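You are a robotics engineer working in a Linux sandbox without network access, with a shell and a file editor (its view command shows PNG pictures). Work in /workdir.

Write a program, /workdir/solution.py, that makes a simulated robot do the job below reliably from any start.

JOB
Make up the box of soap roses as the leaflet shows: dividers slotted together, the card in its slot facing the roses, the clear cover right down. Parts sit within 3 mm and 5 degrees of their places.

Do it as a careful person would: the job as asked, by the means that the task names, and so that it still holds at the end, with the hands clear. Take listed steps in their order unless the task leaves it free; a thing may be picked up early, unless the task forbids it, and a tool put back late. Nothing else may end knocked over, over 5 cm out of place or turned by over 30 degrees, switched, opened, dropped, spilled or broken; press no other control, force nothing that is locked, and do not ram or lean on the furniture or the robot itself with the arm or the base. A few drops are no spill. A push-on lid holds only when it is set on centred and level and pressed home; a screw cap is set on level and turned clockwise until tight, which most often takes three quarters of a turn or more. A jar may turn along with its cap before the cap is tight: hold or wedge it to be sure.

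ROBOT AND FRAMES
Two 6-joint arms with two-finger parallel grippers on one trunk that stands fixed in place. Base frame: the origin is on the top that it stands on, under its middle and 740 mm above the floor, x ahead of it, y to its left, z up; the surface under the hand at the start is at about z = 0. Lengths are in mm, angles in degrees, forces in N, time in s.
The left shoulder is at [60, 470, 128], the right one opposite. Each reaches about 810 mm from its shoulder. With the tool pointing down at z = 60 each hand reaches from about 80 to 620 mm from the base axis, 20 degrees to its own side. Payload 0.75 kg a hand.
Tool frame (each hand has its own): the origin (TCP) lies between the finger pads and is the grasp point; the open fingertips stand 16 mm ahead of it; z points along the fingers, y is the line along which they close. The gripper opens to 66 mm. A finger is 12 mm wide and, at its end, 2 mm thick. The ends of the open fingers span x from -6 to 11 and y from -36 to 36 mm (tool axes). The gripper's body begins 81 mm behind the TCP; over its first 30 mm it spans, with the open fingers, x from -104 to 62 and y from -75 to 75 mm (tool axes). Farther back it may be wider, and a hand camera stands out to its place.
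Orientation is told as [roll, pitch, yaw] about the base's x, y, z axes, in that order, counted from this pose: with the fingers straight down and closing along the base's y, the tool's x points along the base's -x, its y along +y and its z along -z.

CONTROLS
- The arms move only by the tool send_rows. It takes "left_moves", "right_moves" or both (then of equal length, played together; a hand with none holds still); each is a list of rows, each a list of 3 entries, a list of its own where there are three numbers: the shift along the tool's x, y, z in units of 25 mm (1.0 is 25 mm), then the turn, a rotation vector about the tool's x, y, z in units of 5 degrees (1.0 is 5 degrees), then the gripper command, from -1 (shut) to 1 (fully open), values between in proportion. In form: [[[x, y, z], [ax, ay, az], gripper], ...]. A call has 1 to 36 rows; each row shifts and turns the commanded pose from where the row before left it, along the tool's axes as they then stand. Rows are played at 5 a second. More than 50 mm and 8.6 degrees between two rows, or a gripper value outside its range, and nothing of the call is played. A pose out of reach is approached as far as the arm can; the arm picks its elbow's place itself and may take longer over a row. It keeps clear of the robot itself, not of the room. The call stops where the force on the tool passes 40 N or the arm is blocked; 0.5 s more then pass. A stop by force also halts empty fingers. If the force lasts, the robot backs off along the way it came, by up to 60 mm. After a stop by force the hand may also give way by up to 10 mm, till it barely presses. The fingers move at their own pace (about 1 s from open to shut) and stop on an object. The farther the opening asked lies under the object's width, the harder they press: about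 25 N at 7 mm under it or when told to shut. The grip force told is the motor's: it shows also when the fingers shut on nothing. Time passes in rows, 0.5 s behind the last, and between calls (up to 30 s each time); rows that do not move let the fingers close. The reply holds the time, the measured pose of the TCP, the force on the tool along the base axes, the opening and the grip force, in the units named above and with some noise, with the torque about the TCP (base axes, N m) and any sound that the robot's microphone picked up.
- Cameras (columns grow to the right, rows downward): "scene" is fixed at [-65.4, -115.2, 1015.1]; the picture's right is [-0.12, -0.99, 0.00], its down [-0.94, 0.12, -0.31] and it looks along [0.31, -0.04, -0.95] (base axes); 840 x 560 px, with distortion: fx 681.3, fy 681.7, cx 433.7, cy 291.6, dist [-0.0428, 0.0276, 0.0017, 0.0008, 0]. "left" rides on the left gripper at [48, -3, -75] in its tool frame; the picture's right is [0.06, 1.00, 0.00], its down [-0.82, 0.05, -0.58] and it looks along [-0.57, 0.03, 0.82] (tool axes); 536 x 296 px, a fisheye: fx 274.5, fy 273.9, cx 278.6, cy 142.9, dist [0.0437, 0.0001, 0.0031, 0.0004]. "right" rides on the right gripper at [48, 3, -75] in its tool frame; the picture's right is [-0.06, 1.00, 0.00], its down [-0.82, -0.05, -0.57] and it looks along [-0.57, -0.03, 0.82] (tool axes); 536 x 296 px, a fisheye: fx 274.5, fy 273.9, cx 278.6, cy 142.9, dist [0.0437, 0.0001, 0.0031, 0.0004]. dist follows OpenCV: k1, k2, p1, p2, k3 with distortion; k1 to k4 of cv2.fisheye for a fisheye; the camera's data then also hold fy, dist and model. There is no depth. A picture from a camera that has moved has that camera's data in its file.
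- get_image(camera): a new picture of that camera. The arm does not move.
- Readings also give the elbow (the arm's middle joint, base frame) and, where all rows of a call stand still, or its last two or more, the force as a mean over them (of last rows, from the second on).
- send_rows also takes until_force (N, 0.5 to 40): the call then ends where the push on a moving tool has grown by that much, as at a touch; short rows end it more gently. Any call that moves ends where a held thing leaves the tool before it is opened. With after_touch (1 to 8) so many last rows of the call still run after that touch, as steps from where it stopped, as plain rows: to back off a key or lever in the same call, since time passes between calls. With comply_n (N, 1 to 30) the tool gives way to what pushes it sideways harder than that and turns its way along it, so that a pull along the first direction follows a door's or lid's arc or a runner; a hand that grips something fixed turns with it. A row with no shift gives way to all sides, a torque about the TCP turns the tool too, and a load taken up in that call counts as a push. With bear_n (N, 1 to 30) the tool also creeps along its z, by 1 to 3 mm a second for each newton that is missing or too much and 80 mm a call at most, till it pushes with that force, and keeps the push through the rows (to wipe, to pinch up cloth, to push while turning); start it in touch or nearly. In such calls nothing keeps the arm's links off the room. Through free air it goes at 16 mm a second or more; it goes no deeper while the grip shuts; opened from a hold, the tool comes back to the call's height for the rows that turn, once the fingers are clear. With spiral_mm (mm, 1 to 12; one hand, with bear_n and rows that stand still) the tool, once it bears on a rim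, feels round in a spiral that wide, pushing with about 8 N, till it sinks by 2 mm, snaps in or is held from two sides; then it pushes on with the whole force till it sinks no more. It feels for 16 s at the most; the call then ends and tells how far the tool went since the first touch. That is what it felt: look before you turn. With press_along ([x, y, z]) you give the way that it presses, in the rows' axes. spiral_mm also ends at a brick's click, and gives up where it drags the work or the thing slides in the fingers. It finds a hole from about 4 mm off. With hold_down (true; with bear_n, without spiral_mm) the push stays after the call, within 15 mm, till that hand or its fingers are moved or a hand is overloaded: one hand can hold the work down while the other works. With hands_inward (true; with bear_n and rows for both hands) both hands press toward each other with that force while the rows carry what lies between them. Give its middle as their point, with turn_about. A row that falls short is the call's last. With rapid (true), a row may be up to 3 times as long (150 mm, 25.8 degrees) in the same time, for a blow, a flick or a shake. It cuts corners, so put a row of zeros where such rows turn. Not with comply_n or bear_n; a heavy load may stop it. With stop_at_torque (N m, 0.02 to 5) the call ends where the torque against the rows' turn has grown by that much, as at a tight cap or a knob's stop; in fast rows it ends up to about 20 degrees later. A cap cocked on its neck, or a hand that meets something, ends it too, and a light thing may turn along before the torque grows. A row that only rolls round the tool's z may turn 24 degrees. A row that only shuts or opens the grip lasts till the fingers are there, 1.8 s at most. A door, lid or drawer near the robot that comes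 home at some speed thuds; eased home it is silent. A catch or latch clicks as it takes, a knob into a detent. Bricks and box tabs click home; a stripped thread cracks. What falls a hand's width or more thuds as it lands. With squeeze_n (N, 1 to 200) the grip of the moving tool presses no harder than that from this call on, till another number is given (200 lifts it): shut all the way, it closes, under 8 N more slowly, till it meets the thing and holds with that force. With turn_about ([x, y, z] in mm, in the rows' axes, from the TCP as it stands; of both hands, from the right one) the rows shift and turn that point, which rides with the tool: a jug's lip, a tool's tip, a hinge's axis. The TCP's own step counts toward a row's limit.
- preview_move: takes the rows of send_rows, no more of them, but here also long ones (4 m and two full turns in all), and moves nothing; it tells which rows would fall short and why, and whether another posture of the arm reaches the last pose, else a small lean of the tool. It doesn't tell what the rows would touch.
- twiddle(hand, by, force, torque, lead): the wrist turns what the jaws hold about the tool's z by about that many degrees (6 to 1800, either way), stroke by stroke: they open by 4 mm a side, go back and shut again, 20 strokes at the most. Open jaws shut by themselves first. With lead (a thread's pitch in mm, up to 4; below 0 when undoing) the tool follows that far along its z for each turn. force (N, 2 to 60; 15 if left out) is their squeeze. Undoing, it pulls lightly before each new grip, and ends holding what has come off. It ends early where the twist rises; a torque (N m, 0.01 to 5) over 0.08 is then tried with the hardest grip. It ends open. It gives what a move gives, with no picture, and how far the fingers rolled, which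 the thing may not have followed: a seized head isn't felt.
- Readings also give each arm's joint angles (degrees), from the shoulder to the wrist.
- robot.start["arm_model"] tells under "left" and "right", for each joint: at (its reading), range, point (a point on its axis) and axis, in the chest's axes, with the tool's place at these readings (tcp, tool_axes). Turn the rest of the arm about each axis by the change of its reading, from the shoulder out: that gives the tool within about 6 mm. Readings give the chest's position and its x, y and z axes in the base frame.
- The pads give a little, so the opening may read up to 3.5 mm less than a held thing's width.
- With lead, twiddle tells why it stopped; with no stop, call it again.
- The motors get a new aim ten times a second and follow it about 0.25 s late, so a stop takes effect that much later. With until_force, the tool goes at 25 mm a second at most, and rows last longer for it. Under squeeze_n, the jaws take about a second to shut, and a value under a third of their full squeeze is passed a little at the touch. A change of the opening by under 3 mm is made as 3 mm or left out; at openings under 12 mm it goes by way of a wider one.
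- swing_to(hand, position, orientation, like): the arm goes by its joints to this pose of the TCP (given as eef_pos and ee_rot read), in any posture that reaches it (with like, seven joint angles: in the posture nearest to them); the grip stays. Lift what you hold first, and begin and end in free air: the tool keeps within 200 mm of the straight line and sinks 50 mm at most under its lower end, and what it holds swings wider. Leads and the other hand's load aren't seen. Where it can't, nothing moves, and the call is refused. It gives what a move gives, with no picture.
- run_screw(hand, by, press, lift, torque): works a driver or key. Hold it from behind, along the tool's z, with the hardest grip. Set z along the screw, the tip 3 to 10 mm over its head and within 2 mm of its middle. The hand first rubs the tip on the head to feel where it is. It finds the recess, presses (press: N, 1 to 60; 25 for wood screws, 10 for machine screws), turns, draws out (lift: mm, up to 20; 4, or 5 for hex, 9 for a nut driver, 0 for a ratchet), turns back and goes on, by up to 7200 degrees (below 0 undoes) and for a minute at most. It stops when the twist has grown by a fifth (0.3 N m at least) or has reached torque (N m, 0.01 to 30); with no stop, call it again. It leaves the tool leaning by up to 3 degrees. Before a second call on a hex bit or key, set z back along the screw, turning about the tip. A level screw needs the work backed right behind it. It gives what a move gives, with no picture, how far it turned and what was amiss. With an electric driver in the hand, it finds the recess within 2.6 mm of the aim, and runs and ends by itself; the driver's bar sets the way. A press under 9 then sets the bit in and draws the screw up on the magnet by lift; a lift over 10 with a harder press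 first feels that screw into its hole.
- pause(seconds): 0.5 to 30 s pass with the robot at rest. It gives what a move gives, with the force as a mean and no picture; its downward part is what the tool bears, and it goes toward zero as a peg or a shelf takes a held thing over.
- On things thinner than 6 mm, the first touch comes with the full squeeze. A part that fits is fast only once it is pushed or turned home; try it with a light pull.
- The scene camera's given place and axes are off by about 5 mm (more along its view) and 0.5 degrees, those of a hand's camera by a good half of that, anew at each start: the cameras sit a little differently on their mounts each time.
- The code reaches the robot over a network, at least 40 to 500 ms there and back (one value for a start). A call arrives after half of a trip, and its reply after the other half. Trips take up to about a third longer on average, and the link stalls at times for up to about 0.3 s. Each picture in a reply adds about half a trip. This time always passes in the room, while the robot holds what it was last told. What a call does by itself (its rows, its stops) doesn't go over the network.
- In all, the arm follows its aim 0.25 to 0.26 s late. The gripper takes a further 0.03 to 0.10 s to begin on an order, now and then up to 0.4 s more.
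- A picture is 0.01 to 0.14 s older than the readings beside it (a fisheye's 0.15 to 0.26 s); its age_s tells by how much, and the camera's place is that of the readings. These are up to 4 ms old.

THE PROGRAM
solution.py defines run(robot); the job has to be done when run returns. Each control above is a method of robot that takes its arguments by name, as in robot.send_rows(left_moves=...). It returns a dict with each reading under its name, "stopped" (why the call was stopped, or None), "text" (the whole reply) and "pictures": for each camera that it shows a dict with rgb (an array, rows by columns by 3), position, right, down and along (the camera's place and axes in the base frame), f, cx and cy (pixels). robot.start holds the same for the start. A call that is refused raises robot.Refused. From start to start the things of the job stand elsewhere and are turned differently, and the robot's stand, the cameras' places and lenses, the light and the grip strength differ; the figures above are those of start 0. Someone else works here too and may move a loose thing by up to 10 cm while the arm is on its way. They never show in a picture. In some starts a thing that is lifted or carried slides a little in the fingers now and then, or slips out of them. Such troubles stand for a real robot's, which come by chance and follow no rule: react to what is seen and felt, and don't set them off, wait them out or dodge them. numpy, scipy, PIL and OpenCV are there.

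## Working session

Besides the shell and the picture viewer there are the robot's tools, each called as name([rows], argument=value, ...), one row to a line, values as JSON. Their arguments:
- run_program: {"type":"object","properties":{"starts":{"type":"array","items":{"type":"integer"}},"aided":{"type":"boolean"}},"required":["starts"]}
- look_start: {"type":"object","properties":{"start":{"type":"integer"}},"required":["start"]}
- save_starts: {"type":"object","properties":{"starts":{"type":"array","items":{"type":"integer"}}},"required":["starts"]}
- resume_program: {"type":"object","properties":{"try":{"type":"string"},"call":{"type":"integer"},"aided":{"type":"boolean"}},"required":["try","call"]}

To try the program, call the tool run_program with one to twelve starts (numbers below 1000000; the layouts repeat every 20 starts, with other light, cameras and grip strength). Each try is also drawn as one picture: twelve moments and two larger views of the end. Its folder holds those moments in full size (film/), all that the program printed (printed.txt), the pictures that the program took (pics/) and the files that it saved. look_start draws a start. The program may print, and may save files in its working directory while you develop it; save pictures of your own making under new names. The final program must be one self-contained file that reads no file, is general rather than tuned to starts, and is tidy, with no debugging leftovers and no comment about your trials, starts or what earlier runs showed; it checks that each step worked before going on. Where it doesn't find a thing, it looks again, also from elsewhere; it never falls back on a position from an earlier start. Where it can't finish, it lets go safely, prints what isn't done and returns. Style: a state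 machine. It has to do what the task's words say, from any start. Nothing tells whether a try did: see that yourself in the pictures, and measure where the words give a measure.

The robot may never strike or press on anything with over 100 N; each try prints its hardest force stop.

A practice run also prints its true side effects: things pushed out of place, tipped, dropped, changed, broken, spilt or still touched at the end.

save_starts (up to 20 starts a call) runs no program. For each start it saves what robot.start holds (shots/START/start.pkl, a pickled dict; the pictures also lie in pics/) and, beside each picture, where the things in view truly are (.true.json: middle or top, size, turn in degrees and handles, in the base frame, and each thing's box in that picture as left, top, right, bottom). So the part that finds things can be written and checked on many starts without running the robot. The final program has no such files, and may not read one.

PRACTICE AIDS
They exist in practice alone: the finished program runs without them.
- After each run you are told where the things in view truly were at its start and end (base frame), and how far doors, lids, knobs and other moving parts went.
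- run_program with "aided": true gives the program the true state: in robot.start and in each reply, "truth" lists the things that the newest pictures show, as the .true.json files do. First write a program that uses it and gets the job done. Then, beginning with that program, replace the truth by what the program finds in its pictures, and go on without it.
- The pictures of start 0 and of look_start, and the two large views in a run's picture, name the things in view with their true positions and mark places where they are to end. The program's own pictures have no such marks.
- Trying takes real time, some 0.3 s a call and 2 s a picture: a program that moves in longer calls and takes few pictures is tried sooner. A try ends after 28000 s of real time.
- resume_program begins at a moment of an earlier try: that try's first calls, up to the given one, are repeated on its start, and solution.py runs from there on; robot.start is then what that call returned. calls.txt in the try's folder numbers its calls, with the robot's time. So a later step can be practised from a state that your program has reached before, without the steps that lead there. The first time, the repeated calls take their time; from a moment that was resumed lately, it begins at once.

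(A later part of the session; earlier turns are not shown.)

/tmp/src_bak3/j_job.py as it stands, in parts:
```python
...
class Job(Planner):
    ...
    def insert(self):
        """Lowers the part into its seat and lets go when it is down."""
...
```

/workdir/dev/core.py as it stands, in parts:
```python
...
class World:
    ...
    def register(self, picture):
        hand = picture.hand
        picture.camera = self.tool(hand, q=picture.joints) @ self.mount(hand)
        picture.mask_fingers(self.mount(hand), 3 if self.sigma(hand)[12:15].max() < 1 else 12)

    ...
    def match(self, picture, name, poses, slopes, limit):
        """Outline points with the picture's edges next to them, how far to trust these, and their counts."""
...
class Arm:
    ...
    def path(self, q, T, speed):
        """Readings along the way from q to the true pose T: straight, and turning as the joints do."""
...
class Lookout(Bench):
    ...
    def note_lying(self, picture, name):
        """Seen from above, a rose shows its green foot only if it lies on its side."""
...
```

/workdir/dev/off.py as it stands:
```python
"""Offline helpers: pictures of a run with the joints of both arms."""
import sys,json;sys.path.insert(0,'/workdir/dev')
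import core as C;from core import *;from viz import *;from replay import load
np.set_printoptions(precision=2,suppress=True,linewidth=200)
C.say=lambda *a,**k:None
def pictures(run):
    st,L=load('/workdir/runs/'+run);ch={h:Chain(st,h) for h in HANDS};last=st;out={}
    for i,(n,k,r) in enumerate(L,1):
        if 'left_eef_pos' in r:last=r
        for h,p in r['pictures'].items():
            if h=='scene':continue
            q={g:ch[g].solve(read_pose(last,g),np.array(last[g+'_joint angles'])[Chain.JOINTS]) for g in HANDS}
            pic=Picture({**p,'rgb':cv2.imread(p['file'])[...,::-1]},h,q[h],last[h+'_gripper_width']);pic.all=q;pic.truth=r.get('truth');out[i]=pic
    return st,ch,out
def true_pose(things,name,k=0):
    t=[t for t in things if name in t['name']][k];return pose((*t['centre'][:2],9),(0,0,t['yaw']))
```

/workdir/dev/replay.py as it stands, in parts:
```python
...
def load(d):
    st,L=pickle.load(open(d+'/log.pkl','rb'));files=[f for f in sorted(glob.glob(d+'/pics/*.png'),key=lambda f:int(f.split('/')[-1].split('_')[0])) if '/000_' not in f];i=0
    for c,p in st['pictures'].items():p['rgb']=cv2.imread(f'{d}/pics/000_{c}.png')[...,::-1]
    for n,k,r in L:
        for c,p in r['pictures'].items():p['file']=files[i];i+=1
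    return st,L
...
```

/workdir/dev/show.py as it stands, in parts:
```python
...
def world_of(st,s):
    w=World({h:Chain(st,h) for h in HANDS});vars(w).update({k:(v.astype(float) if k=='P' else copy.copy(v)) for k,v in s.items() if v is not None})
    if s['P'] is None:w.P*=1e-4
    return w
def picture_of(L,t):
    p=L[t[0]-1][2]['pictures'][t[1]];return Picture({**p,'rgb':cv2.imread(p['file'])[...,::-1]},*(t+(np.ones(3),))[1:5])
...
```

```bash
cd /workdir && cat src/h_lookout.py src/i_plan.py
```

```text
# ---------------------------------------------------------------- finding and measuring the things

SURVEY = [("right", tool_pose((230, -160, 240), 0, -15)), ("right", tool_pose((250, -340, 250), 0, -15)),
          ("right", tool_pose((300, -290, 260), -90, -15)), ("right", tool_pose((300, -130, 230), 70)),
          ("left", tool_pose((230, 130, 240), 0, -15)), ("left", tool_pose((330, 290, 240), -80, -10)),
          ("left", tool_pose((240, 0, 230), -20, -5)), ("left", tool_pose((230, 260, 250), 0, -15)),
          ("right", tool_pose((230, -460, 260), 0, -15)), ("right", tool_pose((300, -400, 250), 110, -15))]
LEAST_RATING = {"cover": 0.45, "card": 0.75}


def is_rose(name):
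    return isinstance(SHAPES[name], Rose)


def doubt(name):
    """How far a part may be from where a search puts it: plates lean, the cover may tilt."""
    if is_rose(name):
        return np.r_[5, 5, 0.3, 0, 0, 0]
    return np.r_[5, 5, 3, 2.5, 2.5, 3] if name == "cover" else np.r_[5, 5, 0.2, 2.5, 0.1, 3]


def middle(name):
    return np.array([0, 0, {"tray": FLOOR, "cover": 55, "card": 30}.get(name, 20)])


def nearer_hand(point):
    return "left" if point[1] > 0 else "right"


class Lookout(Bench):
    """Searches for things with the hand cameras and keeps their poses up to date."""

    def __init__(self, robot):
        super().__init__(robot)
        self.calibrated = set()
        self.lying = {}     # the roses that lie on their sides, with the yaw in which their tops point

    def spot(self, name):
        return apply(self.world.pose(name), middle(name))

    def measure_mount(self, arm):
        """Finds how a camera sits on its hand, with the fingers lit from three sides; ends with the arm parked."""
        pictures = [arm.picture()]
        for T in (between(arm.tool, PARKED[arm.hand], 0.5) @ turn(z=70), PARKED[arm.hand]):
            self.travel(arm, T, least=0)
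            pictures.append(arm.picture())
        self.parked.add(arm.hand)
        self.world.find_mount(pictures)
        say("mount", arm.hand, self.world.x[self.world.slots[arm.hand][12:18]])  #D

    def shoot(self, arm):
        picture = arm.picture()
        if self.world.sigma(arm.hand)[12:15].max() > 0.08 and arm.opening > FULL_OPENING - 2:
            self.world.fit(picture, None, 6)
        return picture

    def overview(self, hand, T):
        arm = self.take_turn(hand)
        self.open_if_empty(arm)
        self.travel(arm, T)
        return self.shoot(arm)

    def view(self, hand, point, distance, slant, yaws=ALL_ROUND):
        arm = self.take_turn(hand)
        self.aim_camera(arm, point, distance, slant, yaws)
        return self.shoot(arm)

    def second_view(self, hand, point, distance, slant):
        """A view from another side than the one that the hand has now."""
        yaw = heading(self.arms[hand].tool @ DOWN)
        for turns in ((-110, -80, -50, 50, 80, 110), (-30, -15, 15, 30)):
            with contextlib.suppress(OutOfReach):
                return self.view(hand, point, distance, slant, yaw + np.array(turns))
        return self.view(hand, point, distance, slant)

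    def confirm(self, pictures, name, slack=None, guess=None):
        """Fits a thing, which may have shifted by the slack or more, to pictures; tells whether it is there."""
        for scale in (0,) if slack is None else (1, 4):
            twin, fits = self.world.clone(), []
            if scale:
                twin.loosen(name, slack * scale)
            for picture in pictures:
                twin.loosen(picture.hand, np.full(6, 0.25 * (scale > 1)))
                fits.append(twin.fit(picture, name, 16 + 2 * scale, guess))
                say("", show=(twin, picture, [name]))  #D
            there = sum(fits, Fit()).there
            if name == "tray" and any(fit.there is False for fit in fits):
                there = False
            say("confirm", name, there, sum(fits, Fit()), *[f"x{scale}"] * (scale > 1))  #D
            if there:
                self.world.adopt(twin)
                break
        for picture in pictures:
            self.world.register(picture)
        return there

    def tray_in(self, picture, near, half):
        self.world.register(picture)
        rating, guess = search_tray(picture, near, half, empty=not self.world.fixtures)
        say("tray search", rating, twist(guess)[[0, 1, 5]])  #D
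        if "tray" in self.world.anchors and abs(wrap(heading(guess) - heading(self.world.pose("tray")))) > 90:
            guess = guess @ turn(z=180)
        return guess if rating > 0.6 else None

    def measure_tray(self, hand, near):
        """Looks for the tray round a place and tells its front from its back; says whether that worked."""
        first = self.view(hand, near, 320, 8)
        guess = self.tray_in(first, near, 210)
        if guess is None:
            return False
        second = self.second_view(hand, guess[:3, 3], 270, 12)
        twin = self.world.clone()
        guesses = [guess] if twin.fixtures else [guess, guess @ turn(z=180)]
        best, *others = twin.choose([first, second], "tray", guesses, STANDING * 40)
        say("tray", best, "|", others, twist(twin.pose("tray"))[[0, 1, 5]], show=(twin, second, ["tray"]))  #D
        if not best.there or any(best.merit < other.merit + 0.05 for other in others):
            return False
        self.world.adopt(twin)
        self.balance(hand, [first, second])
        return True

    def balance(self, hand, pictures):
        """Ends a hand's calibration by taking out its camera's colour cast, as the empty tray's floor shows it."""
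        if hand not in self.calibrated:
            floor = apply(self.world.pose("tray"), lattice(np.arange(-60, 61, 8), np.arange(-36, 37, 8), [FLOOR]))
            colours = np.vstack([rgb[seen] for rgb, seen in (picture.sample(floor) for picture in pictures)])
            self.arms[hand].gains = np.clip(CREAM * np.median(colours[:, 1:2] / (colours + 1e-3), 0), 0.8, 1.25)
            self.calibrated.add(hand)
            say("gains", hand, self.arms[hand].gains)  #D

    def find_tray(self):
        """Searches for the tray with the free hands: where it last was, and then all over the bench."""
        hands = [hand for hand in HANDS if not self.held(hand)]
        if "tray" in self.world.anchors:
            near = self.spot("tray")
            for hand in sorted(hands, key=lambda hand: hand != nearer_hand(near)):
                with contextlib.suppress(OutOfReach):
                    if self.measure_tray(hand, near):
                        return
        for hand, T in SURVEY:
            guess = self.tray_in(self.overview(hand, T), (300, -130), 300) if hand in hands else None
            with contextlib.suppress(OutOfReach):
                if guess is not None and self.measure_tray(hand, guess[:3, 3]):
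                    return
        raise Lost("tray")

    def calibrate(self, hand):
        """Has the arm's errors measured against the tray before the arm is first relied on."""
        for slant in (10, 25):
            if hand in self.calibrated:
                return
            picture = self.view(hand, self.spot("tray"), 320, slant)
            guess = self.tray_in(picture, self.spot("tray"), 180)
            if guess is None or norm(guess[:2, 3] - self.spot("tray")[:2]) > 45:
                continue
            if self.confirm([picture], "tray", guess=guess):
                second = self.second_view(hand, self.spot("tray"), 270, 20)
                if self.confirm([second], "tray", STANDING * 0.1):
                    self.balance(hand, [picture, second])
        if hand not in self.calibrated:
            raise Lost("tray")

    def missing(self):
        return [name for name in KIND if name not in self.world.anchors]

    def note_found(self, name, T):
        """Puts a part on what is under it: the tray, the board or the table."""
        local = inverse(self.world.pose("tray")) @ T
        if (np.abs(local[:2, 3]) < (INNER, POCKET + 5)).all():
            self.world.put(name, raised(local, FLOOR), doubt(name), "tray")
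        else:
            beside = is_rose(name) and bool(self.clips) and self.on_board(T[:3, 3]) < 0
            self.world.put(name, raised(T, -BOARD_TOP * beside), doubt(name))

    def matches(self, pictures, kind, count):
        """The best matches for a kind of part, as (rating, pose), away from the known things of its colour."""
        world = self.world
        for picture in pictures:
            world.register(picture)

        def vacant(places):
            points = np.c_[places, np.full(len(places), BOARD_TOP + 20)]
            free = (places[:, 0] > 70) & (self.before_leaflet(points) > -30) & (np.abs(places[:, 1]) < 700)
            for other in world.anchors:
                if SHAPES[other].colour in (STEPS[kind][0].colour, "red"):
                    free &= SHAPES[other].distance(apply(inverse(world.pose(other)), points)) > 15
            return free
        return PATTERNS[kind].search(pictures, vacant, count) if count else []

    def note_moved(self, picture):
        """A rose that shows below the camera where none was is taken for the likeliest loose one of its colour."""
        for kind in ("pink rose", "purple rose"):
            loose = [name for name, holder in self.world.holders.items() if KIND.get(name) == kind and not holder]
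            for rating, T in self.matches([picture], kind, min(1, len(loose))):
                if rating < 0.75 or unit(picture.camera[:3, 3] - T[:3, 3])[2] < 0.7:
                    continue
                there = {name: self.confirm([picture], name) for name in loose}
                gone = [(there[name] is None, norm(self.spot(name) - T[:3, 3]), name)
                        for name in loose if not there[name]]
                say("stray", kind, rating, T[:2, 3], gone)  #D
                if gone:
                    self.note_found(min(gone)[-1], T)

    def note_lying(self, picture, name):
        """Seen from above, a rose shows its green foot only if it lies on its side."""
        centre = apply(self.world.pose(name), Rose.middle)
        sight = unit(centre - picture.camera[:3, 3])
        outward = round_about(sight)
        green, seen = picture.sample(centre + 26 * outward, picture.masks["green"])
        say("foot", name, sight[2], seen.mean(), (green * seen)[outward[:, 2] > -0.2].sum())  #D
        if sight[2] < -0.85 and (green * seen)[outward[:, 2] > -0.2].sum() > 4:
            x, y, _ = -green @ outward
            self.lying[name] = np.degrees(np.arctan2(y, x))
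        elif sight[2] < -0.85 and seen.all():
            self.lying.pop(name, None)

    def recognise(self, pictures):
        """Puts the missing parts where these pictures show them; returns the weak matches."""
        hints = []
        for kind in sorted(STEPS, key=lambda kind: kind != "cover"):
            names = [name for name in self.missing() if KIND[name] == kind]
            for name, (rating, T) in zip(names, self.matches(pictures, kind, len(names))):
                say("search", name, rating, twist(T)[[0, 1, 5]], off_truth(name, T))  #D
                if rating > LEAST_RATING.get(kind, 0.7):
                    self.note_found(name, T)
                elif rating > 0.15:
                    hints.append((name, rating, T))
        return hints

    def close_up(self, hand, name, T, tried=()):
        """A picture of a part at T from the side on which it shows best, but not along the yaws tried."""
        distance, slant = (190, 10) if is_rose(name) else (320 if name == "cover" else 230, 35)
        front = heading(T) + np.r_[45:136:22.5]
        sides = [front] * (name == "card") + [np.r_[front, front + 180]] * (not is_rose(name))
        for yaws in sides + [ALL_ROUND]:
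            fresh = [yaw for yaw in yaws if all(abs(wrap(yaw - other)) > 35 for other in tried)]
            with contextlib.suppress(OutOfReach):
                return self.view(hand, apply(T, middle(name)), distance, slant, fresh)
        raise OutOfReach(f"the {hand} camera cannot get a view of the {name}")

    def follow_up(self, name, T):
        """Takes a closer look at a weak match; one that stays weak counts if the part's outline fits it."""
        picture = self.close_up(nearer_hand(T[:3, 3]), name, T)
        for other, rating, U in self.recognise([picture]):
            if other == name and rating > 0.5:
                self.note_found(name, U)
                if not self.confirm([picture], name, STANDING * 2):
                    self.world.forget(name)
        return picture

    def look_round(self, places):
        """Pictures of the places given and then of the whole bench, each with whether enough has been seen."""
        for place in places:
            with contextlib.suppress(OutOfReach):
                yield self.view(nearer_hand(place), place, 330, 10), False
                yield self.second_view(nearer_hand(place), place, 300, 25), True
        for count, (hand, T) in enumerate(SURVEY, 1):
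            self.calibrate(hand)
            yield self.overview(hand, T), count >= 6

    def survey(self, places=()):
        """Looks till all parts are found, and takes a closer look where one might be."""
        pictures, visited = [], []
        for picture, enough in self.look_round(places):
            pictures.append(picture)
            self.confirm([picture], "tray", STANDING * 0.1)
            for name, _, T in self.recognise(pictures) if enough else ():
                if name in self.missing() and all(norm(T[:3, 3] - other) > 30 for other in visited):
                    visited.append(T[:3, 3])
                    with contextlib.suppress(OutOfReach):
                        pictures.append(self.follow_up(name, T))
            if not self.missing():
                return
        raise Trouble("not found: " + ", ".join(self.missing()))


# ---------------------------------------------------------------- choosing hands and grips

def pinch(along, height, lean):
    """The tool's pose on a part, with the fingertips at that place."""
    return tool_pose((along, 0, height), 0, lean) @ pose(-FINGER_TIP)


def plate_grips(height, offsets, facings=(0,)):
    """Grips on a plate's top edge; those towards its ends keep higher, over the clips in which it stands."""
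    return [(abs(along) / 35 + (along > 0) * 0.5 + (lean / 25) ** 2,
             turn(z=facing) @ pinch(along, height + (abs(along) > 20) * (1.5 + lean / 20), lean))
            for along, lean, facing in itertools.product(offsets, (0, 10, 20, 30), facings)]


def middle_grips(height):
    return [((lean / 16) ** 2, pinch(0, height, lean)) for lean in (0, 12, 24)]


@dataclasses.dataclass
class Handling:
    grips: list         # (cost, the tool's pose on the part)
    spins: tuple        # the turns that leave the part looking the same
    width: float        # between the pads
    approach: float     # the opening before it is gripped
    release: float      # the opening that lets it go
    entry: float        # how high above its seat it first meets the box
    squeeze: float = 200

    def holds(self, opening):
        """Whether shut jaws with this opening have the part between them."""
        return 0.7 * self.width - 0.9 < opening < 1.2 * self.width + 3


ROSE = Handling(middle_grips(24.5), tuple(range(0, 360, 15)), 46, 58, 52, 28, 5)
LYING_ROSE = dataclasses.replace(ROSE, spins=(0,), grips=[
    (abs(lean - 30) / 10, turn(z=facing) @ pinch(0, 24.5, lean * side))
    for lean in (10, 20, 30, 40) for facing, side in ((0, 1), (180, -1))])
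RIGHTING = 60.0     # a lying rose that is turned up by this much rocks on to its foot
HANDLING = {
    "long divider": Handling(plate_grips(15.5, (0, -15, -46)), (0, 180), 2, 22, 12, 25.5),
    "short divider": Handling(plate_grips(15.5, (-17, -28, -40, 17)), (0, 180), 2, 22, 12, 28),
    "card": Handling(plate_grips(43, (0,), (0, 180)), (0,), 1, 22, 10, 25.5),
    "pink rose": ROSE,
    "purple rose": ROSE,
    "cover": Handling(middle_grips(COVER_TOP + 3), (0, 180), 14, 40, 30, 26),
}
HOVER = 40.0
DETOUR = 3.5    # the cost of passing a part from one hand to the other


@dataclasses.dataclass
class Task:
    name: str
    seat: np.ndarray
    hand: str
    grip: np.ndarray
    direct: bool                # else it is set down first, upright and in reach of the other hand
    end: np.ndarray = None      # the seat, turned the way in which the part goes in


class Planner(Lookout):
    """Works out which hand takes which part to which seat, and with what grip."""

    def stance(self, arm, gap, T, handling, grip, opening):
        """The handiest way to hold a part that stands at T: its cost, and the spin that it takes."""
        options = []
        for spin in handling.spins if norm((T[:3, 3] - arm.chain.shoulder)[:2]) < 760 else ():
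            tool = T @ turn(z=spin) @ grip
            cost = self.strain(arm, raised(tool, HOVER))
            if cost < np.inf and (room := gap(tool, opening)) > 0.5:
                options.append((cost + max(0, 7 - room) ** 2 / 7 + self.unrest * self.dice.random(), turn(z=spin)))
        return min(options, key=lambda option: option[0], default=(np.inf, None))

    def costs(self, hand, T, handling, opening, skip):
        arm = self.arms[hand]
        gap = self.gauge(arm, [*skip, *HANDS], load=False)
        return np.array([self.stance(arm, gap, T, handling, grip, opening)[0] for _, grip in handling.grips])

    def standing(self, name):
        """A part's pose as it is to be gripped: a plate that leans in its clips counts as upright."""
        T = self.world.pose(name)
        if name == "cover":
            return T
        if name in self.lying:
            return pose(apply(T, (0, 0, 22))) @ turn(y=RIGHTING, z=self.lying[name]) @ pose(-Rose.middle)
        return pose(apply(T, (0, 0, 4)) - (0, 0, 4), (0, 0, heading(T)))

    def approach(self, name):
        """The opening with which the hand comes to a part; there is less room in the tray."""
        handling = HANDLING[KIND[name]]
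        return handling.release if self.world.holders[name] == "tray" else handling.approach

    def plan(self, names, seats):
        """The first task of the best pairing of like parts with seats."""
        for name in set(names) & set(self.lying):
            return self.plan_righting(name, seats[0])
        handling, tray = HANDLING[KIND[names[0]]], self.world.pose("tray")
        own = np.array([cost + self.unrest * self.dice.random() for cost, _ in handling.grips])
        picks = {(hand, name): own + self.costs(hand, self.standing(name), handling, self.approach(name), [name])
                 for hand in HANDS for name in names}
        places = {(hand, i): self.costs(hand, tray @ seat, handling, handling.release, names)
                  for hand in HANDS for i, seat in enumerate(seats)}

        def best(name, i):
            options = []
            for hand, direct in itertools.product(HANDS, (True, False)):
                rest = places[hand, i] if direct else (own + places[OTHER[hand], i]).min() + DETOUR
                total = picks[hand, name] + rest
                if direct or handling is ROSE:
                    options.append((total.min(), Task(name, seats[i], hand, handling.grips[total.argmin()][1], direct)))
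            return min(options, key=lambda option: option[0])

        pairings = ([best(name, i) for i, name in enumerate(order)] for order in itertools.permutations(names))
        pairing = min(pairings, key=lambda tasks: sum(min(cost, 30) for cost, _ in tasks))
        cost, task = min(pairing, key=lambda option: option[0])
        say("plan", cost, task.name, task.seat[:2, 3], task.hand, twist(task.grip @ pose(FINGER_TIP) @ DOWN), task.direct)  #D
        if cost == np.inf:
            raise OutOfReach(f"no hand can bring the {task.name} to its seat")
        return task

    def plan_righting(self, name, seat):
        """The task of standing a lying rose up again."""
        options = []
        for hand in HANDS:
            picks = self.costs(hand, self.standing(name), LYING_ROSE, self.approach(name), [name])
            options += [(own + pick, Task(name, seat, hand, grip, False))
                        for pick, (own, grip) in zip(picks, LYING_ROSE.grips)]
        cost, task = min(options, key=lambda option: option[0])
        say("plan righting", cost, name, task.hand, twist(task.grip @ pose(FINGER_TIP) @ DOWN))  #D
        if cost == np.inf:
            raise OutOfReach(f"the {name} lies on its side, and no hand can stand it up")
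        return task

    def free_places(self, name):
        """Points of the board, and the room that there is round each for a part."""
        grid = apply(self.board, lattice(np.arange(-300, 301, 10), np.arange(-220, 11, 10), [8]))
        solids = [(self.world.pose(other), SHAPES[other]) for other in self.world.anchors if other != name]
        room = np.min([shape.distance(apply(inverse(T), grid)) for T, shape in solids + self.clips], 0)
        return grid - (0, 0, 8), room

    def relay_place(self, task):
        """A free place on the board at which both hands can hold a rose."""
        arm = self.arms[task.hand]
        grid, room = self.free_places(task.name)
        reach = np.max([norm((grid - self.arms[hand].chain.shoulder)[:, :2]) for hand in HANDS], 0)
        penalty = np.maximum(0, reach - 530) + 3 * np.maximum(0, 50 - room) + 1e3 * (room < 33)
        gap = self.gauge(arm, load=False)
        for point in grid[np.argsort(penalty)[:min(20, (penalty < 1e3).sum())]]:
            T = pose(point)
            cost, spin = self.stance(arm, gap, T, ROSE, task.grip, ROSE.approach)
            if cost + self.costs(OTHER[task.hand], T, ROSE, ROSE.approach, [task.name]).min() < 6:
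                return T @ spin
        raise OutOfReach("there is no free place to pass a rose on")
```

```bash
cd /workdir && cat src/f_arm.py src/g_bench.py src/e_search.py
```

```text
# ---------------------------------------------------------------- moving an arm

DEAD_BAND = np.array([0.2, 0.6, 0.35, 0.15, 0.15, 0.25])
FAST, GENTLE, SLOW = 36.0, 12.0, 3.0     # mm a row at the most


class Arm:
    """Takes the true tool along given poses, making up for the joints' offsets and friction."""

    def __init__(self, robot, world, hand):
        self.robot, self.world, self.hand = robot, world, hand
        self.chain = world.chains[hand]
        self.aim = read_pose(robot.start, hand)
        self.way, self.lag, self.band = np.zeros(6), np.zeros(6), DEAD_BAND
        self.jaws = FULL_OPENING
        self.gains = np.ones(3)     # its camera's white balance
        self.note(robot.start)

    def note(self, reply):
        """Takes in a reply's readings; an arm at rest creeps, so those of the other one too."""
        for hand in HANDS:
            self.world.read(hand, read_pose(reply, hand), np.array(reply[hand + "_joint angles"])[Chain.JOINTS])
        self.opening = reply[self.hand + "_gripper_width"]

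    @property
    def joints(self):
        return self.world.joints[self.hand]

    @property
    def tool(self):
        return self.world.tool(self.hand)

    def posture(self, T):
        """The readings for the true pose T, if the arm holds it with room to spare; else None."""
        q = self.world.readings_for(self.hand, T)
        if q is None or (q < self.chain.limits[:, 0] + 7).any() or (q > self.chain.limits[:, 1] - 7).any():
            return None
        return q if q[2] > 24 and q[4] > 12 and abs(q[3]) < 80 else None

    def path(self, q, T, speed):
        """Readings along the way from q to the true pose T: straight, and turning as the joints do."""
        end = self.posture(T)
        if end is None:
            raise OutOfReach(f"the {self.hand} hand cannot reach {np.rint(T[:3, 3])}")
        a, b = (self.chain.forward(k)[:3, 3] for k in (q, end))
        turning = np.abs(end - q)[3:].sum() + abs(end[0] - q[0])
        count = int(np.ceil(1.3 * max(norm(b - a) / speed, turning / min(7.0, speed / 2.5)) + 0.01))
        way = []
        for step in np.arange(1, count + 1) / count:
            share = step - 0.3 * np.sin(2 * np.pi * step) / (2 * np.pi)
            mixed = q + share * (end - q)
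            U = self.chain.forward(mixed)
            U[:3, 3] = a + share * (b - a)
            straight = self.chain.solve(U, mixed)
            way.append(mixed if straight is None else straight)
        return way

    def move(self, *poses, speed=FAST, rest=1, free=True, **options):
        """Moves through the poses; returns why the robot stopped on the way, or None."""
        way = [self.joints]
        for T in poses:
            way += self.path(way[-1], T, speed)
        aims = []
        for before, q in zip(way, way[1:]):
            self.way = np.clip(self.way + (q - before) / 0.12, -1, 1)
            aims.append(self.chain.forward(q + self.way * self.band + self.lag))
        stopped = self.play(aims + aims[-1:] * rest, **options)
        if free and not stopped:
            short = np.clip(way[-1] - self.joints, -2, 2)
            self.lag += 0.5 * np.abs(self.way) * short
            self.band = np.clip(self.band + 0.2 * self.way * short, 0.5 * DEAD_BAND, 2 * DEAD_BAND)
        return stopped

    def miss(self, T, point=FINGER_TIP):
        """How far a point of the tool is from where the pose T would have it, and the turn."""
        return np.r_[apply(self.tool, point) - apply(T, point), difference(self.tool, T)[3:]]

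    def settle(self, T, point=FINGER_TIP, within=0.7, tries=6):
        """Nudges the arm against its friction till a point of the tool stands where T would have it."""
        for _ in range(tries):
            miss = self.miss(T, point)
            if norm(miss[:2]) < within and abs(miss[2]) < 2 and norm(miss[3:]) < 0.7:
                break
            self.move(T, speed=SLOW)

    def play(self, aims, **options):
        rows = []
        for aim in aims:
            gap = difference(aim, self.aim)
            count = int(max(norm(gap[:3]) / 48, norm(gap[3:]) / 8.3)) + 1
            for left in range(count, 0, -1):
                step = between(self.aim, aim, 1 / left)
                shift, spin = np.split(twist(inverse(self.aim) @ step), 2)
                rows.append([(shift / 25).tolist(), (spin / 5).tolist(), 2 * self.jaws / FULL_OPENING - 1])
                self.aim = step
        for first in range(0, len(rows), 36):
            reply = self.robot.send_rows(**{self.hand + "_moves": rows[first:first + 36]}, **options)
            self.note(reply)
            if reply["stopped"]:
                self.aim = self.chain.forward(self.joints + self.lag)
                self.way = np.zeros(6)
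                return reply["stopped"]
        return None

    def set_jaws(self, opening, rows=2, **options):
        self.jaws = float(np.clip(opening, 0, FULL_OPENING))
        return self.play([self.aim] * rows, **options)

    def open_wide(self):
        """Opens the jaws fully; tells whether they got there."""
        for _ in range(2):
            self.set_jaws(FULL_OPENING)
            if self.opening > FULL_OPENING - 4:
                return True
        return False

    def picture(self):
        data = self.robot.get_image(camera=self.hand)["pictures"][self.hand]
        self.world.read(self.hand, camera_pose(data) @ inverse(self.chain.mount), self.joints)
        picture = Picture(data, self.hand, self.joints, self.opening, self.gains)
        self.world.register(picture)
        return picture


# ---------------------------------------------------------------- moving about the bench

PARKED = {"left": tool_pose((210, 340, 250), -20), "right": tool_pose((240, -430, 260), 20)}
SIGHT = 28.0        # the angle from the tool's axis at which the camera sees most between the fingers
ALL_ROUND = np.arange(0, 360, 30)
LANES = ((0, 500), (0, 370), (230, 370))    # ranges of x to travel in: free, off the leaflet, off the trunk too
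MARGIN = 22.0       # the gap to be kept round a travelling hand


class Bench:
    """Moves one arm at a time, clear of all that is known to stand on the bench."""

    def __init__(self, robot):
        self.world = World({hand: Chain(robot.start, hand) for hand in HANDS})
        self.arms = {hand: Arm(robot, self.world, hand) for hand in HANDS}
        self.parked = set()
        self.unknown = TALLEST      # below this height there may be things that the filter does not hold
        self.board = pose((425, 0, BOARD_TOP), (0, 0, -90))     # a safe guess till it has been seen
        self.clips = []             # the poses and shapes of the plates that stood in the board's clips
        self.unrest = 0.0           # after a trouble, other views and grips than the handiest get their turn
        self.dice = np.random.default_rng(0)

    def before_leaflet(self, points):
        """How far the points are from where the leaflet may lean back behind the board."""
        return LEAFLET_FOOT + LEAFLET_SLOPE * points[:, 2] - apply(inverse(self.board), points)[:, 1]

    def on_board(self, points):
        """How far the points are inside the board's edge."""
        local = apply(inverse(self.board), points)[..., :2]
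        return np.minimum(local - BOARD_LOW, BOARD_HIGH - local).min(-1)

    def held(self, hand):
        return next((name for name, holder in self.world.holders.items() if holder == hand), None)

    def open_if_empty(self, arm):
        """Has an empty hand open as it next moves, so that its camera sees between the fingers."""
        if not self.held(arm.hand):
            arm.jaws = FULL_OPENING

    def gauge(self, arm, skip=(), load=True):
        """A function that gives the least gap round the hand for a pose of the tool and an opening."""
        world, held = self.world, self.held(arm.hand)
        solids = [(inverse(world.pose(name)), SHAPES[name]) for name in world.anchors
                  if name not in skip and name != held]
        solids += [(inverse(world.tool(hand)), HAND_SHAPE) for hand in HANDS if hand not in (arm.hand, *skip)]
        carried = apply(world.grip(held), SHAPES[held].underside()) if held and load else np.empty((0, 3))

        def gap(T, opening):
            points = apply(T, np.r_[hand_points(opening), carried])
            x, y, z = points.T
            gaps = [z - self.unknown, self.before_leaflet(points), np.hypot(x, y) - np.where(z < 90, 55, 32)]
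            gaps += [shape.distance(apply(U, points)) for U, shape in solids if norm(apply(U, T[:3, 3])) < 380]
            return min(g.min() for g in gaps)
        return gap

    @staticmethod
    def strain(arm, T):
        """How awkward a pose is for the arm; infinite if it cannot hold it."""
        q = arm.posture(T)
        if q is None:
            return np.inf
        return (np.maximum(0, [(55 - q[2]) / 14, (35 - q[4]) / 12, (abs(q[5]) - 145) / 12]) ** 2).sum()

    def take_turn(self, hand):
        """Parks the other arm, and gives the arm that is to move."""
        self.park(OTHER[hand])
        return self.arms[hand]

    def park(self, hand):
        if hand not in self.parked:
            self.travel(self.arms[hand], PARKED[hand], least=0)
            self.parked.add(hand)

    @staticmethod
    def above(arm, T, height, lane=(0, np.inf)):
        """T brought up to the height and into a range of x, and in towards the shoulder if need be."""
        U = pose((np.clip(T[0, 3], *lane) - T[0, 3], 0, max(0, height - T[2, 3]))) @ T
        inward = unit(arm.chain.shoulder[:2] - U[:2, 3])
        poses = (pose((*inward * back, 0)) @ U for back in range(0, 81, 10))
        return next((V for V in poses if arm.posture(V) is not None), None)

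    def route(self, arm, T, least):
        """The lowest way up, across and down that leaves a margin all round, or else the least gap."""
        here, gap, opening = arm.tool, self.gauge(arm), max(arm.opening, arm.jaws)
        if norm(T[:2, 3] - here[:2, 3]) < 12 and norm(difference(T, here)[3:]) < 6:
            return [T]
        routes, lowest = [], 120 if self.held(arm.hand) else 90     # high enough to pass over a stray rose
        for height, lane in itertools.product(range(lowest, 271, 30), LANES):
            stops = ((here, LANES[0]), (here, lane), (T, lane), (T, LANES[0]))
            way = [self.above(arm, U, height, limits) for U, limits in stops]
            if any(U is None for U in way):
                continue
            steps = [arm.posture(way[0])]
            for U in way[1:]:
                steps += arm.path(steps[-1], U, FAST)
            room = min(gap(self.world.tool(arm.hand, q=q), opening) for q in steps)
            if room > MARGIN:
                return way + [T]
            routes.append((room, way + [T]))
        room, way = max(routes, key=lambda route: route[0], default=(-1, None))
        if room < least:
            raise OutOfReach(f"the {arm.hand} hand has no free way to {np.rint(T[:3, 3])}")
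        return way

    def travel(self, arm, T, least=5):
        way = self.route(arm, T, least)
        self.parked.discard(arm.hand)
        stopped = arm.move(*[U for U, V in zip(way, way[1:]) if norm(difference(U, V)) > 1], T)
        if stopped:
            raise Trouble(f"the {arm.hand} arm stopped on its way: {stopped}")

    def veiled(self, point, eye):
        """Whether the cover, where it waits on the table, stands in the line of sight to a point beside it."""
        if "cover" not in self.world.anchors or self.world.holders["cover"]:
            return False
        gaps = SHAPES["cover"].distance(apply(inverse(self.world.pose("cover")), np.linspace(point, eye, 20)))
        return gaps[0] > 0 > gaps.min()

    def view_poses(self, arm, point, distance, slant, yaws, margin):
        """Poses from which the camera sees the point at about that slant from the vertical, the handiest first."""
        gap, options = self.gauge(arm), []
        for farther in (0, 50, 110):
            sight = arm.chain.mount[:3, 3] + (distance + farther) * apply(turn(y=-SIGHT), (0, 0, 1))
            for yaw, extra in itertools.product(yaws, range(-12 * (slant > 30), max(25, 60 - slant), 12)):
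                T = tool_pose(point, yaw, slant + extra - SIGHT) @ pose(-sight)
                swing = abs(wrap(heading(T) - heading(arm.tool)))
                cost = self.strain(arm, T) + abs(extra) / 8 + farther / 25 + swing / 120
                cost += 1.5 * self.veiled(point, apply(T, arm.chain.mount[:3, 3]))
                options.append((cost + self.unrest * self.dice.uniform(-1, 1), T))
            options.sort(key=lambda option: option[0])
            while options and options[0][0] < (np.inf if farther > 100 else 2 + farther / 25):
                _, T = options.pop(0)
                if gap(T, FULL_OPENING) > margin:
                    yield T

    def aim_camera(self, arm, point, distance, slant, yaws, margin=MARGIN):
        self.open_if_empty(arm)
        for T in itertools.islice(self.view_poses(arm, point, distance, slant, yaws, margin), 10):
            with contextlib.suppress(OutOfReach):
                return self.travel(arm, T, least=8)
        raise OutOfReach(f"the {arm.hand} camera cannot get a view of {np.rint(point)}")


# ---------------------------------------------------------------- finding things

def plan_grid(centre, half, step):
    """A square of points on a level plane."""
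    u = np.arange(-half, half + step / 2, step)
    return np.stack(np.meshgrid(u, u, [0.0], indexing="ij"), -1)[:, :, 0] + centre


def search_tray(picture, centre, half, empty):
    """The best match for the tray's dark rim: its score and its pose, which may be turned round."""
    step = 3.0
    grid = plan_grid((centre[0], centre[1], BOARD_TOP + RIM - 2), half, step)
    rgb, seen = picture.sample(grid)
    value = rgb.max(2)
    dark = np.clip((0.55 - value / np.percentile(value[seen], 70)) / 0.15, 0, 1) * seen
    dark = dark.astype(np.float32)
    rim = (cv2.dilate(dark, np.ones((3, 3), np.uint8)) - 0.55) * seen
    light = (0.35 - dark) * seen
    patch, best = plan_grid((0, 0, 0), 150, step), (-np.inf, None)
    for yaw in np.arange(0, 180, 3.0):
        local = apply(turn(z=-yaw), patch)
        out = np.maximum(np.abs(local[..., 0]) - 94, np.abs(local[..., 1]) - 66)
        score = 0
        for image, weight, area in ((rim, 2.0, np.abs(out) < 2), (light, 0.7 * empty, (out < -14) & (out > -40)),
                                    (light, 0.7 if empty else 1.0, (out > 16) & (out < 26))):
            score = score + weight * cv2.filter2D(image.astype(np.float32), -1, area / area.sum(),
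                                                  borderType=cv2.BORDER_CONSTANT)
        at = np.unravel_index(score.argmax(), score.shape)
        if score[at] > best[0]:
            best = score[at], pose((*grid[at][:2], BOARD_TOP), (0, 0, yaw))
    return best


class Pattern:
    """Groups of points of a standing thing that have a colour (weight above 0) or lack it."""

    def __init__(self, colour, height, period, groups, faces=()):
        self.colour, self.height, self.period, self.groups = colour, height, period, groups
        self.faces = faces      # of a plate: the sides along its y from which it can be told

    def worth(self, picture, places):
        """How much a picture counts for each place: a plate cannot be told edge-on."""
        sight = unit(picture.camera[:3, 3] - np.c_[places[:, :2], np.full(len(places), BOARD_TOP + self.height)])
        yaws = np.radians(places[:, 2:])
        facing = np.cos(yaws) * sight[:, 1:2] - np.sin(yaws) * sight[:, :1]
        return sum(ramp(side * facing, 0.15, 0.3) for side in self.faces) if self.faces else 1

    def rate(self, pictures, places):
        """For places (x, y, yaw), the evidence from -1 to 1; what is out of sight counts as 0."""
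        cos, sin = np.cos(np.radians(places[:, 2:])), np.sin(np.radians(places[:, 2:]))
        total, worths = 0, [self.worth(picture, places) for picture in pictures]
        for colour, weight, (x, y, z) in ((c, w, p.T) for c, w, p in self.groups):
            points = np.stack(np.broadcast_arrays(places[:, :1] + cos * x - sin * y,
                                                  places[:, 1:2] + sin * x + cos * y, BOARD_TOP + z), -1)
            samples = [picture.sample(points, picture.masks[colour]) for picture in pictures]
            voices = [seen * worth for (_, seen), worth in zip(samples, worths)]
            votes = sum((2 * values - 1) * voice for (values, _), voice in zip(samples, voices))
            total = total + weight * (votes / np.maximum(1, sum(voices))).mean(1)
        return total / sum(abs(weight) for _, weight, _ in self.groups)

    def search(self, pictures, allowed, count=1, apart=35):
        """The best places, as (rating, pose), among those whose middle is allowed."""
        seeds = np.vstack([p.on_plane(np.argwhere((p.masks[self.colour] > 0.6) & p.free)[:, ::-1],
                                      BOARD_TOP + self.height) for p in pictures])
        seeds = np.unique(np.rint(seeds[:, :2] / 5), axis=0) * 5
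        seeds = seeds[allowed(seeds)]
        yaws = np.arange(0, self.period, 6.0)
        seeds = seeds[::len(seeds) * len(yaws) // 30000 + 1]
        places = np.c_[np.repeat(seeds, len(yaws), 0), np.tile(yaws, len(seeds))]
        ratings, found = self.rate(pictures, places) if len(places) else [], []
        while len(places) and len(found) < count + 2:
            best = places[ratings.argmax()]
            for step in (2.0, 0.7):
                near = best + lattice(*[np.arange(-3, 4) * step] * 2, np.arange(-2, 3) * step)
                close = self.rate(pictures, near)
                best = near[close > close.max() - 0.01].mean(0)
            if allowed(best[None, :2])[0]:
                found.append((close.max(), pose((*best[:2], BOARD_TOP), (0, 0, best[2]))))
            far = norm(places[:, :2] - best[:2]) > apart
            places, ratings = places[far], ratings[far]
        return sorted(found, key=lambda hit: -hit[0])[:count]


def divider_pattern(length):
    along, end = np.linspace(-1, 1, 10) * (length / 2 - 5), length / 2
    return Pattern("gold", 17, 180, [
        ("gold", 3, lattice(along, [0], [13, 23])),
        ("gold", 1, lattice([5 - end, end - 5], [0], [7, 15, 23])),
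        ("gold", -1, lattice(along[::2], [0], [-9, 38])),
        ("gold", -1.5, lattice([-end - 6, end + 6, -end - 16, end + 16], [0], [15]))], (-1, 1))


def rose_pattern(colour):
    return Pattern(colour, 26, 1, [(colour, 2, np.r_[circle(17, 26), circle(8, 34, 6)]),
                                   (colour, -1, circle(33, 26))])


PATTERNS = {
    "long divider": divider_pattern(187),
    "short divider": divider_pattern(125),
    "card": Pattern("ink", 23, 360, [
        ("script", 1, lattice([-2, 2], [0], [21, 25])),
        ("script", 1, lattice([-16, -8, 8, 16], [0], [46])),
        ("ink", -1, np.r_[lattice([-28, -14, 14, 28], [0], [16, 24, 33]), lattice([0], [0], [8, 35])]),
        ("white", 2, np.r_[lattice([-30, -14, 14, 30], [0], [16, 25, 34]), lattice([-30, 30], [0], [44, 52])]),
        ("white", -1.5, np.r_[lattice([-44, 44], [0], [10, 28, 46]), lattice([-25, 0, 25], [0], [-9, 68])])], (-1,)),
    "pink rose": rose_pattern("pink"),
    "purple rose": rose_pattern("purple"),
    "cover": Pattern("red", COVER_TOP + 8, 180, [
        ("red", 3, lattice([-90, -75, -60, -45, 45, 60, 75, 90], [0], [COVER_TOP])),
        ("red", 1, lattice([-26, 26], [-9, 9], [COVER_TOP + 10])),
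        ("red", -1, lattice([-80, -60, 60, 80], [-14, 14], [COVER_TOP])),
        ("red", -0.5, lattice([-115, 115], [0], [COVER_TOP + 3]))]),
}
```

```bash
cd /workdir && cat dev/ed.py && cat dev/t58.py && grep -n "BOARD_LOW\|BOARD_HIGH" src/*.py | head && cat dev/topple.py
```

```text
def sub(p,*pairs):
    p='/workdir/'+p;s=open(p).read()
    for a,b in zip(pairs[::2],pairs[1::2]):
        assert s.count(a)==1,(p,s.count(a),a);s=s.replace(a,b)
    open(p,'w').write(s)
"""green feet and stray roses in the logged close-ups"""
import sys;sys.path.insert(0,'/workdir/dev')
from show import *
import pickle,glob,re,os,time
class Fake(Lookout):
    def __init__(s,w,clips):s.world=w;s.lying={};s.clips=clips;s.board=clips
def one(d):
    st,L=load(d);S=[s for s in pickle.load(open(d+'/snaps.pkl','rb')) if s[0]=='post'];out=[]
    state=None;want={}
    for line in open(d+'/debug.txt'):
        if m:=re.match(r'\[\d+\] == (\w+)',line):state=m[1];first=True
        if (m:=re.match(r'\[(\d+)\] confirm (.*?) True',line)) and m[2]!='tray' and (state=='review' or state=='pick' and first):want[int(m[1]),m[2]]=state;first=False
    T=world_of(st,next(s[2] for s in S if s[4]=='long divider')).pose('long divider');T=pose(T[:3,3],(0,0,heading(T)));board=T@turn(z=180*(T[0,1]<0))
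    last={(s[1],s[4],s[3][0][0]):s for s in S if (s[1],s[4]) in want}
    for (c,name,k),s in last.items():
        w=world_of(st,s[2]);f=Fake(w,board);f.clips=[1];p=picture_of(L,s[3][0]);w.register(p)
        C.say=lambda *a,**kw:out.append((os.path.basename(d),k,want[c,name],*a)) if a[0] in('foot','stray') else None
        if want[c,name]=='pick':f.note_moved(p)
        if is_rose(name):
            f.note_lying(p,name)
            if f.lying:out.append((os.path.basename(d),k,'','LYING',f.lying))
    return out
if __name__=='__main__':
    from multiprocessing import Pool
    ds=sorted(d for a in sys.argv[1:] for d in glob.glob('/workdir/runs/'+a))
    R=sum(Pool(2).map(one,ds,1),[])
    for st in('pick','review'):
        F=[r for r in R if r[3]=='foot' and r[2]==st];print(st,len(F),'steep',np.mean([r[5]<-.85 for r in F]),'all seen',np.mean([r[6]==1 for r in F]))
        for r in sorted(F,key=lambda r:-r[7])[:7]:print('  ',r[0],r[1],r[4],np.round(r[5:],2))
    F=[r for r in R if r[3]=='stray'];print('stray',len(F))
    for r in sorted(F,key=lambda r:-r[5])[:14]:print('  ',r[0],r[1],r[4],round(r[5],2),r[6],r[7])
    print([r for r in R if r[3]=='LYING'])
src/b_models.py:94:BOARD_TOP, BOARD_LOW, BOARD_HIGH = 9.0, np.array([-330, -240]), np.array([330, 30])
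src/g_bench.py:32:        return np.minimum(local - BOARD_LOW, BOARD_HIGH - local).min(-1)
plain_choose,plain_relay=Job.choose,Job.relay
def choose(s):
    if not hasattr(s,'done'):
        s.done=set();s.tip=None;s.rng=np.random.default_rng(int(abs(s.world.pose('tray')[0,3])*10))
        for kind,(_,seats) in STEPS.items():
            if 'rose' not in kind:
                for n,seat in zip([n for n in KIND if KIND[n]==kind],seats):s.seats[n]=seat
    state=plain_choose(s);say('roses',truth('pink','purple'))
    if state==s.pick and s.task.name not in s.done and len(s.done)<4:
        n=s.task.name;s.done.add(n);s.tip=n
        h=min(HANDS,key=lambda h:s.costs(h,s.standing(n),ROSE,58,[n])[2])
        s.task=Task(n,s.task.seat,h,pinch(0,24.5,24),False)
    return state
def relay(s):
    if s.tip!=s.task.name:return plain_relay(s)
    s.tip=None;n=s.task.name;arm=s.take_turn(s.task.hand);grid,room=s.free_places(n);gap=s.gauge(arm,load=False)
    for k in range(3000):
        p=grid[s.rng.choice(np.where((room>42)&(np.abs(grid[:,1]-30)<220)&(grid[:,0]<400))[0])];T=pose(p+(0,0,28))@turn(y=60,z=s.rng.uniform(0,360))@pose(-Rose.middle);tool=T@s.task.grip
        if s.strain(arm,raised(tool,40))<3 and gap(tool,58)>2:break
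    s.set_down(arm,T);say('TOPPLED',n,p,heading(T),truth('pink','purple'))
    s.world.forget(n);s.last_seen.append(p*(1,1,0));return s.search
Job.choose,Job.relay=choose,relay
```

```bash
cd /workdir && export OMP_NUM_THREADS=1 OPENBLAS_NUM_THREADS=1 && cat > dev/t61.py <<'EOF'
"""green feet in the hover pictures"""
import sys;sys.path.insert(0,'/workdir/dev')
from show import *
import pickle,glob,re,os,time
class Fake(Lookout):
    def __init__(s,w):s.world=w;s.lying={}
def one(d):
    st,L=load(d);S=[s for s in pickle.load(open(d+'/snaps.pkl','rb')) if s[0]=='post'];out=[]
    want={};prev=None
    for line in open(d+'/debug.txt'):
        if (m:=re.match(r'\[(\d+)\] confirm (.*?) True',line)):prev=(int(m[1]),m[2])
        if 'before grip' in line and prev and 'rose' in prev[1]:want[prev]=1
    last={(s[1],s[4],s[3][0][0]):s for s in S if (s[1],s[4]) in want}
    for (c,name,k),s in last.items():
        w=world_of(st,s[2]);f=Fake(w);p=picture_of(L,s[3][0]);w.register(p)
        C.say=lambda *a,**kw:out.append((os.path.basename(d),k,*a)) if a[0]=='foot' else None
        f.note_lying(p,name)
    return out
if __name__=='__main__':
    from multiprocessing import Pool
    ds=sorted(d for a in sys.argv[1:] for d in glob.glob('/workdir/runs/'+a))
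    F=sum(Pool(2).map(one,ds,1),[])
    print(len(F),'steep',np.mean([r[4]<-.85 for r in F]),'all seen',np.mean([r[5]==1 for r in F]), np.percentile([r[4] for r in F],[0,10,50,90,100]))
    for r in sorted(F,key=lambda r:-r[6])[:16]:print('  ',r[0],r[1],r[3],np.round(r[4:],2))
EOF
ls runs | tail -30; grep -c "before grip" runs/030*/debug.txt; timeout 550 python dev/t61.py '029_*' '030_*'
```

```text
027_start228
027_start231
027_start233
027_start238
028_start300
028_start301
028_start302
028_start303
028_start304
028_start305
028_start306
028_start307
028_start308
028_start309
028_start310
028_start311
029_start312
029_start313
029_start314
029_start315
029_start316
029_start317
029_start318
029_start319
029_start321
029_start323
029_start329
029_start330
030_start340
030_start343
runs/030_start340/debug.txt:12
runs/030_start343/debug.txt:12
128 steep 0.7734375 all seen 0.65625 [-1.   -0.95 -0.93 -0.78 -0.73]
   030_start343 259 purple rose 2 [-1.    1.   11.61]
   029_start319 309 purple rose 2 [-0.95  1.   11.11]
   029_start319 437 purple rose 2 [-0.89  0.8   4.96]
   029_start323 298 pink rose 1 [-0.74  1.    0.47]
   029_start312 203 pink rose 2 [-0.94  1.    0.  ]
   029_start312 234 pink rose 1 [-0.88  0.9   0.  ]
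   029_start312 263 pink rose 3 [-0.94  1.    0.  ]
   029_start312 284 pink rose 3 [-0.93  1.    0.  ]
   029_start312 317 purple rose 2 [-0.86  1.    0.  ]
   029_start312 351 purple rose 3 [-0.94  1.    0.  ]
   029_start312 370 purple rose 3 [-0.93  1.    0.  ]
   029_start312 408 purple rose 1 [-0.94  1.    0.  ]
   029_start312 428 purple rose 1 [-0.94  1.    0.  ]
   029_start313 200 pink rose 3 [-0.94  1.    0.  ]
   029_start313 230 pink rose 1 [-0.76  0.9   0.  ]
   029_start313 262 pink rose 1 [-0.94  1.    0.  ]
```

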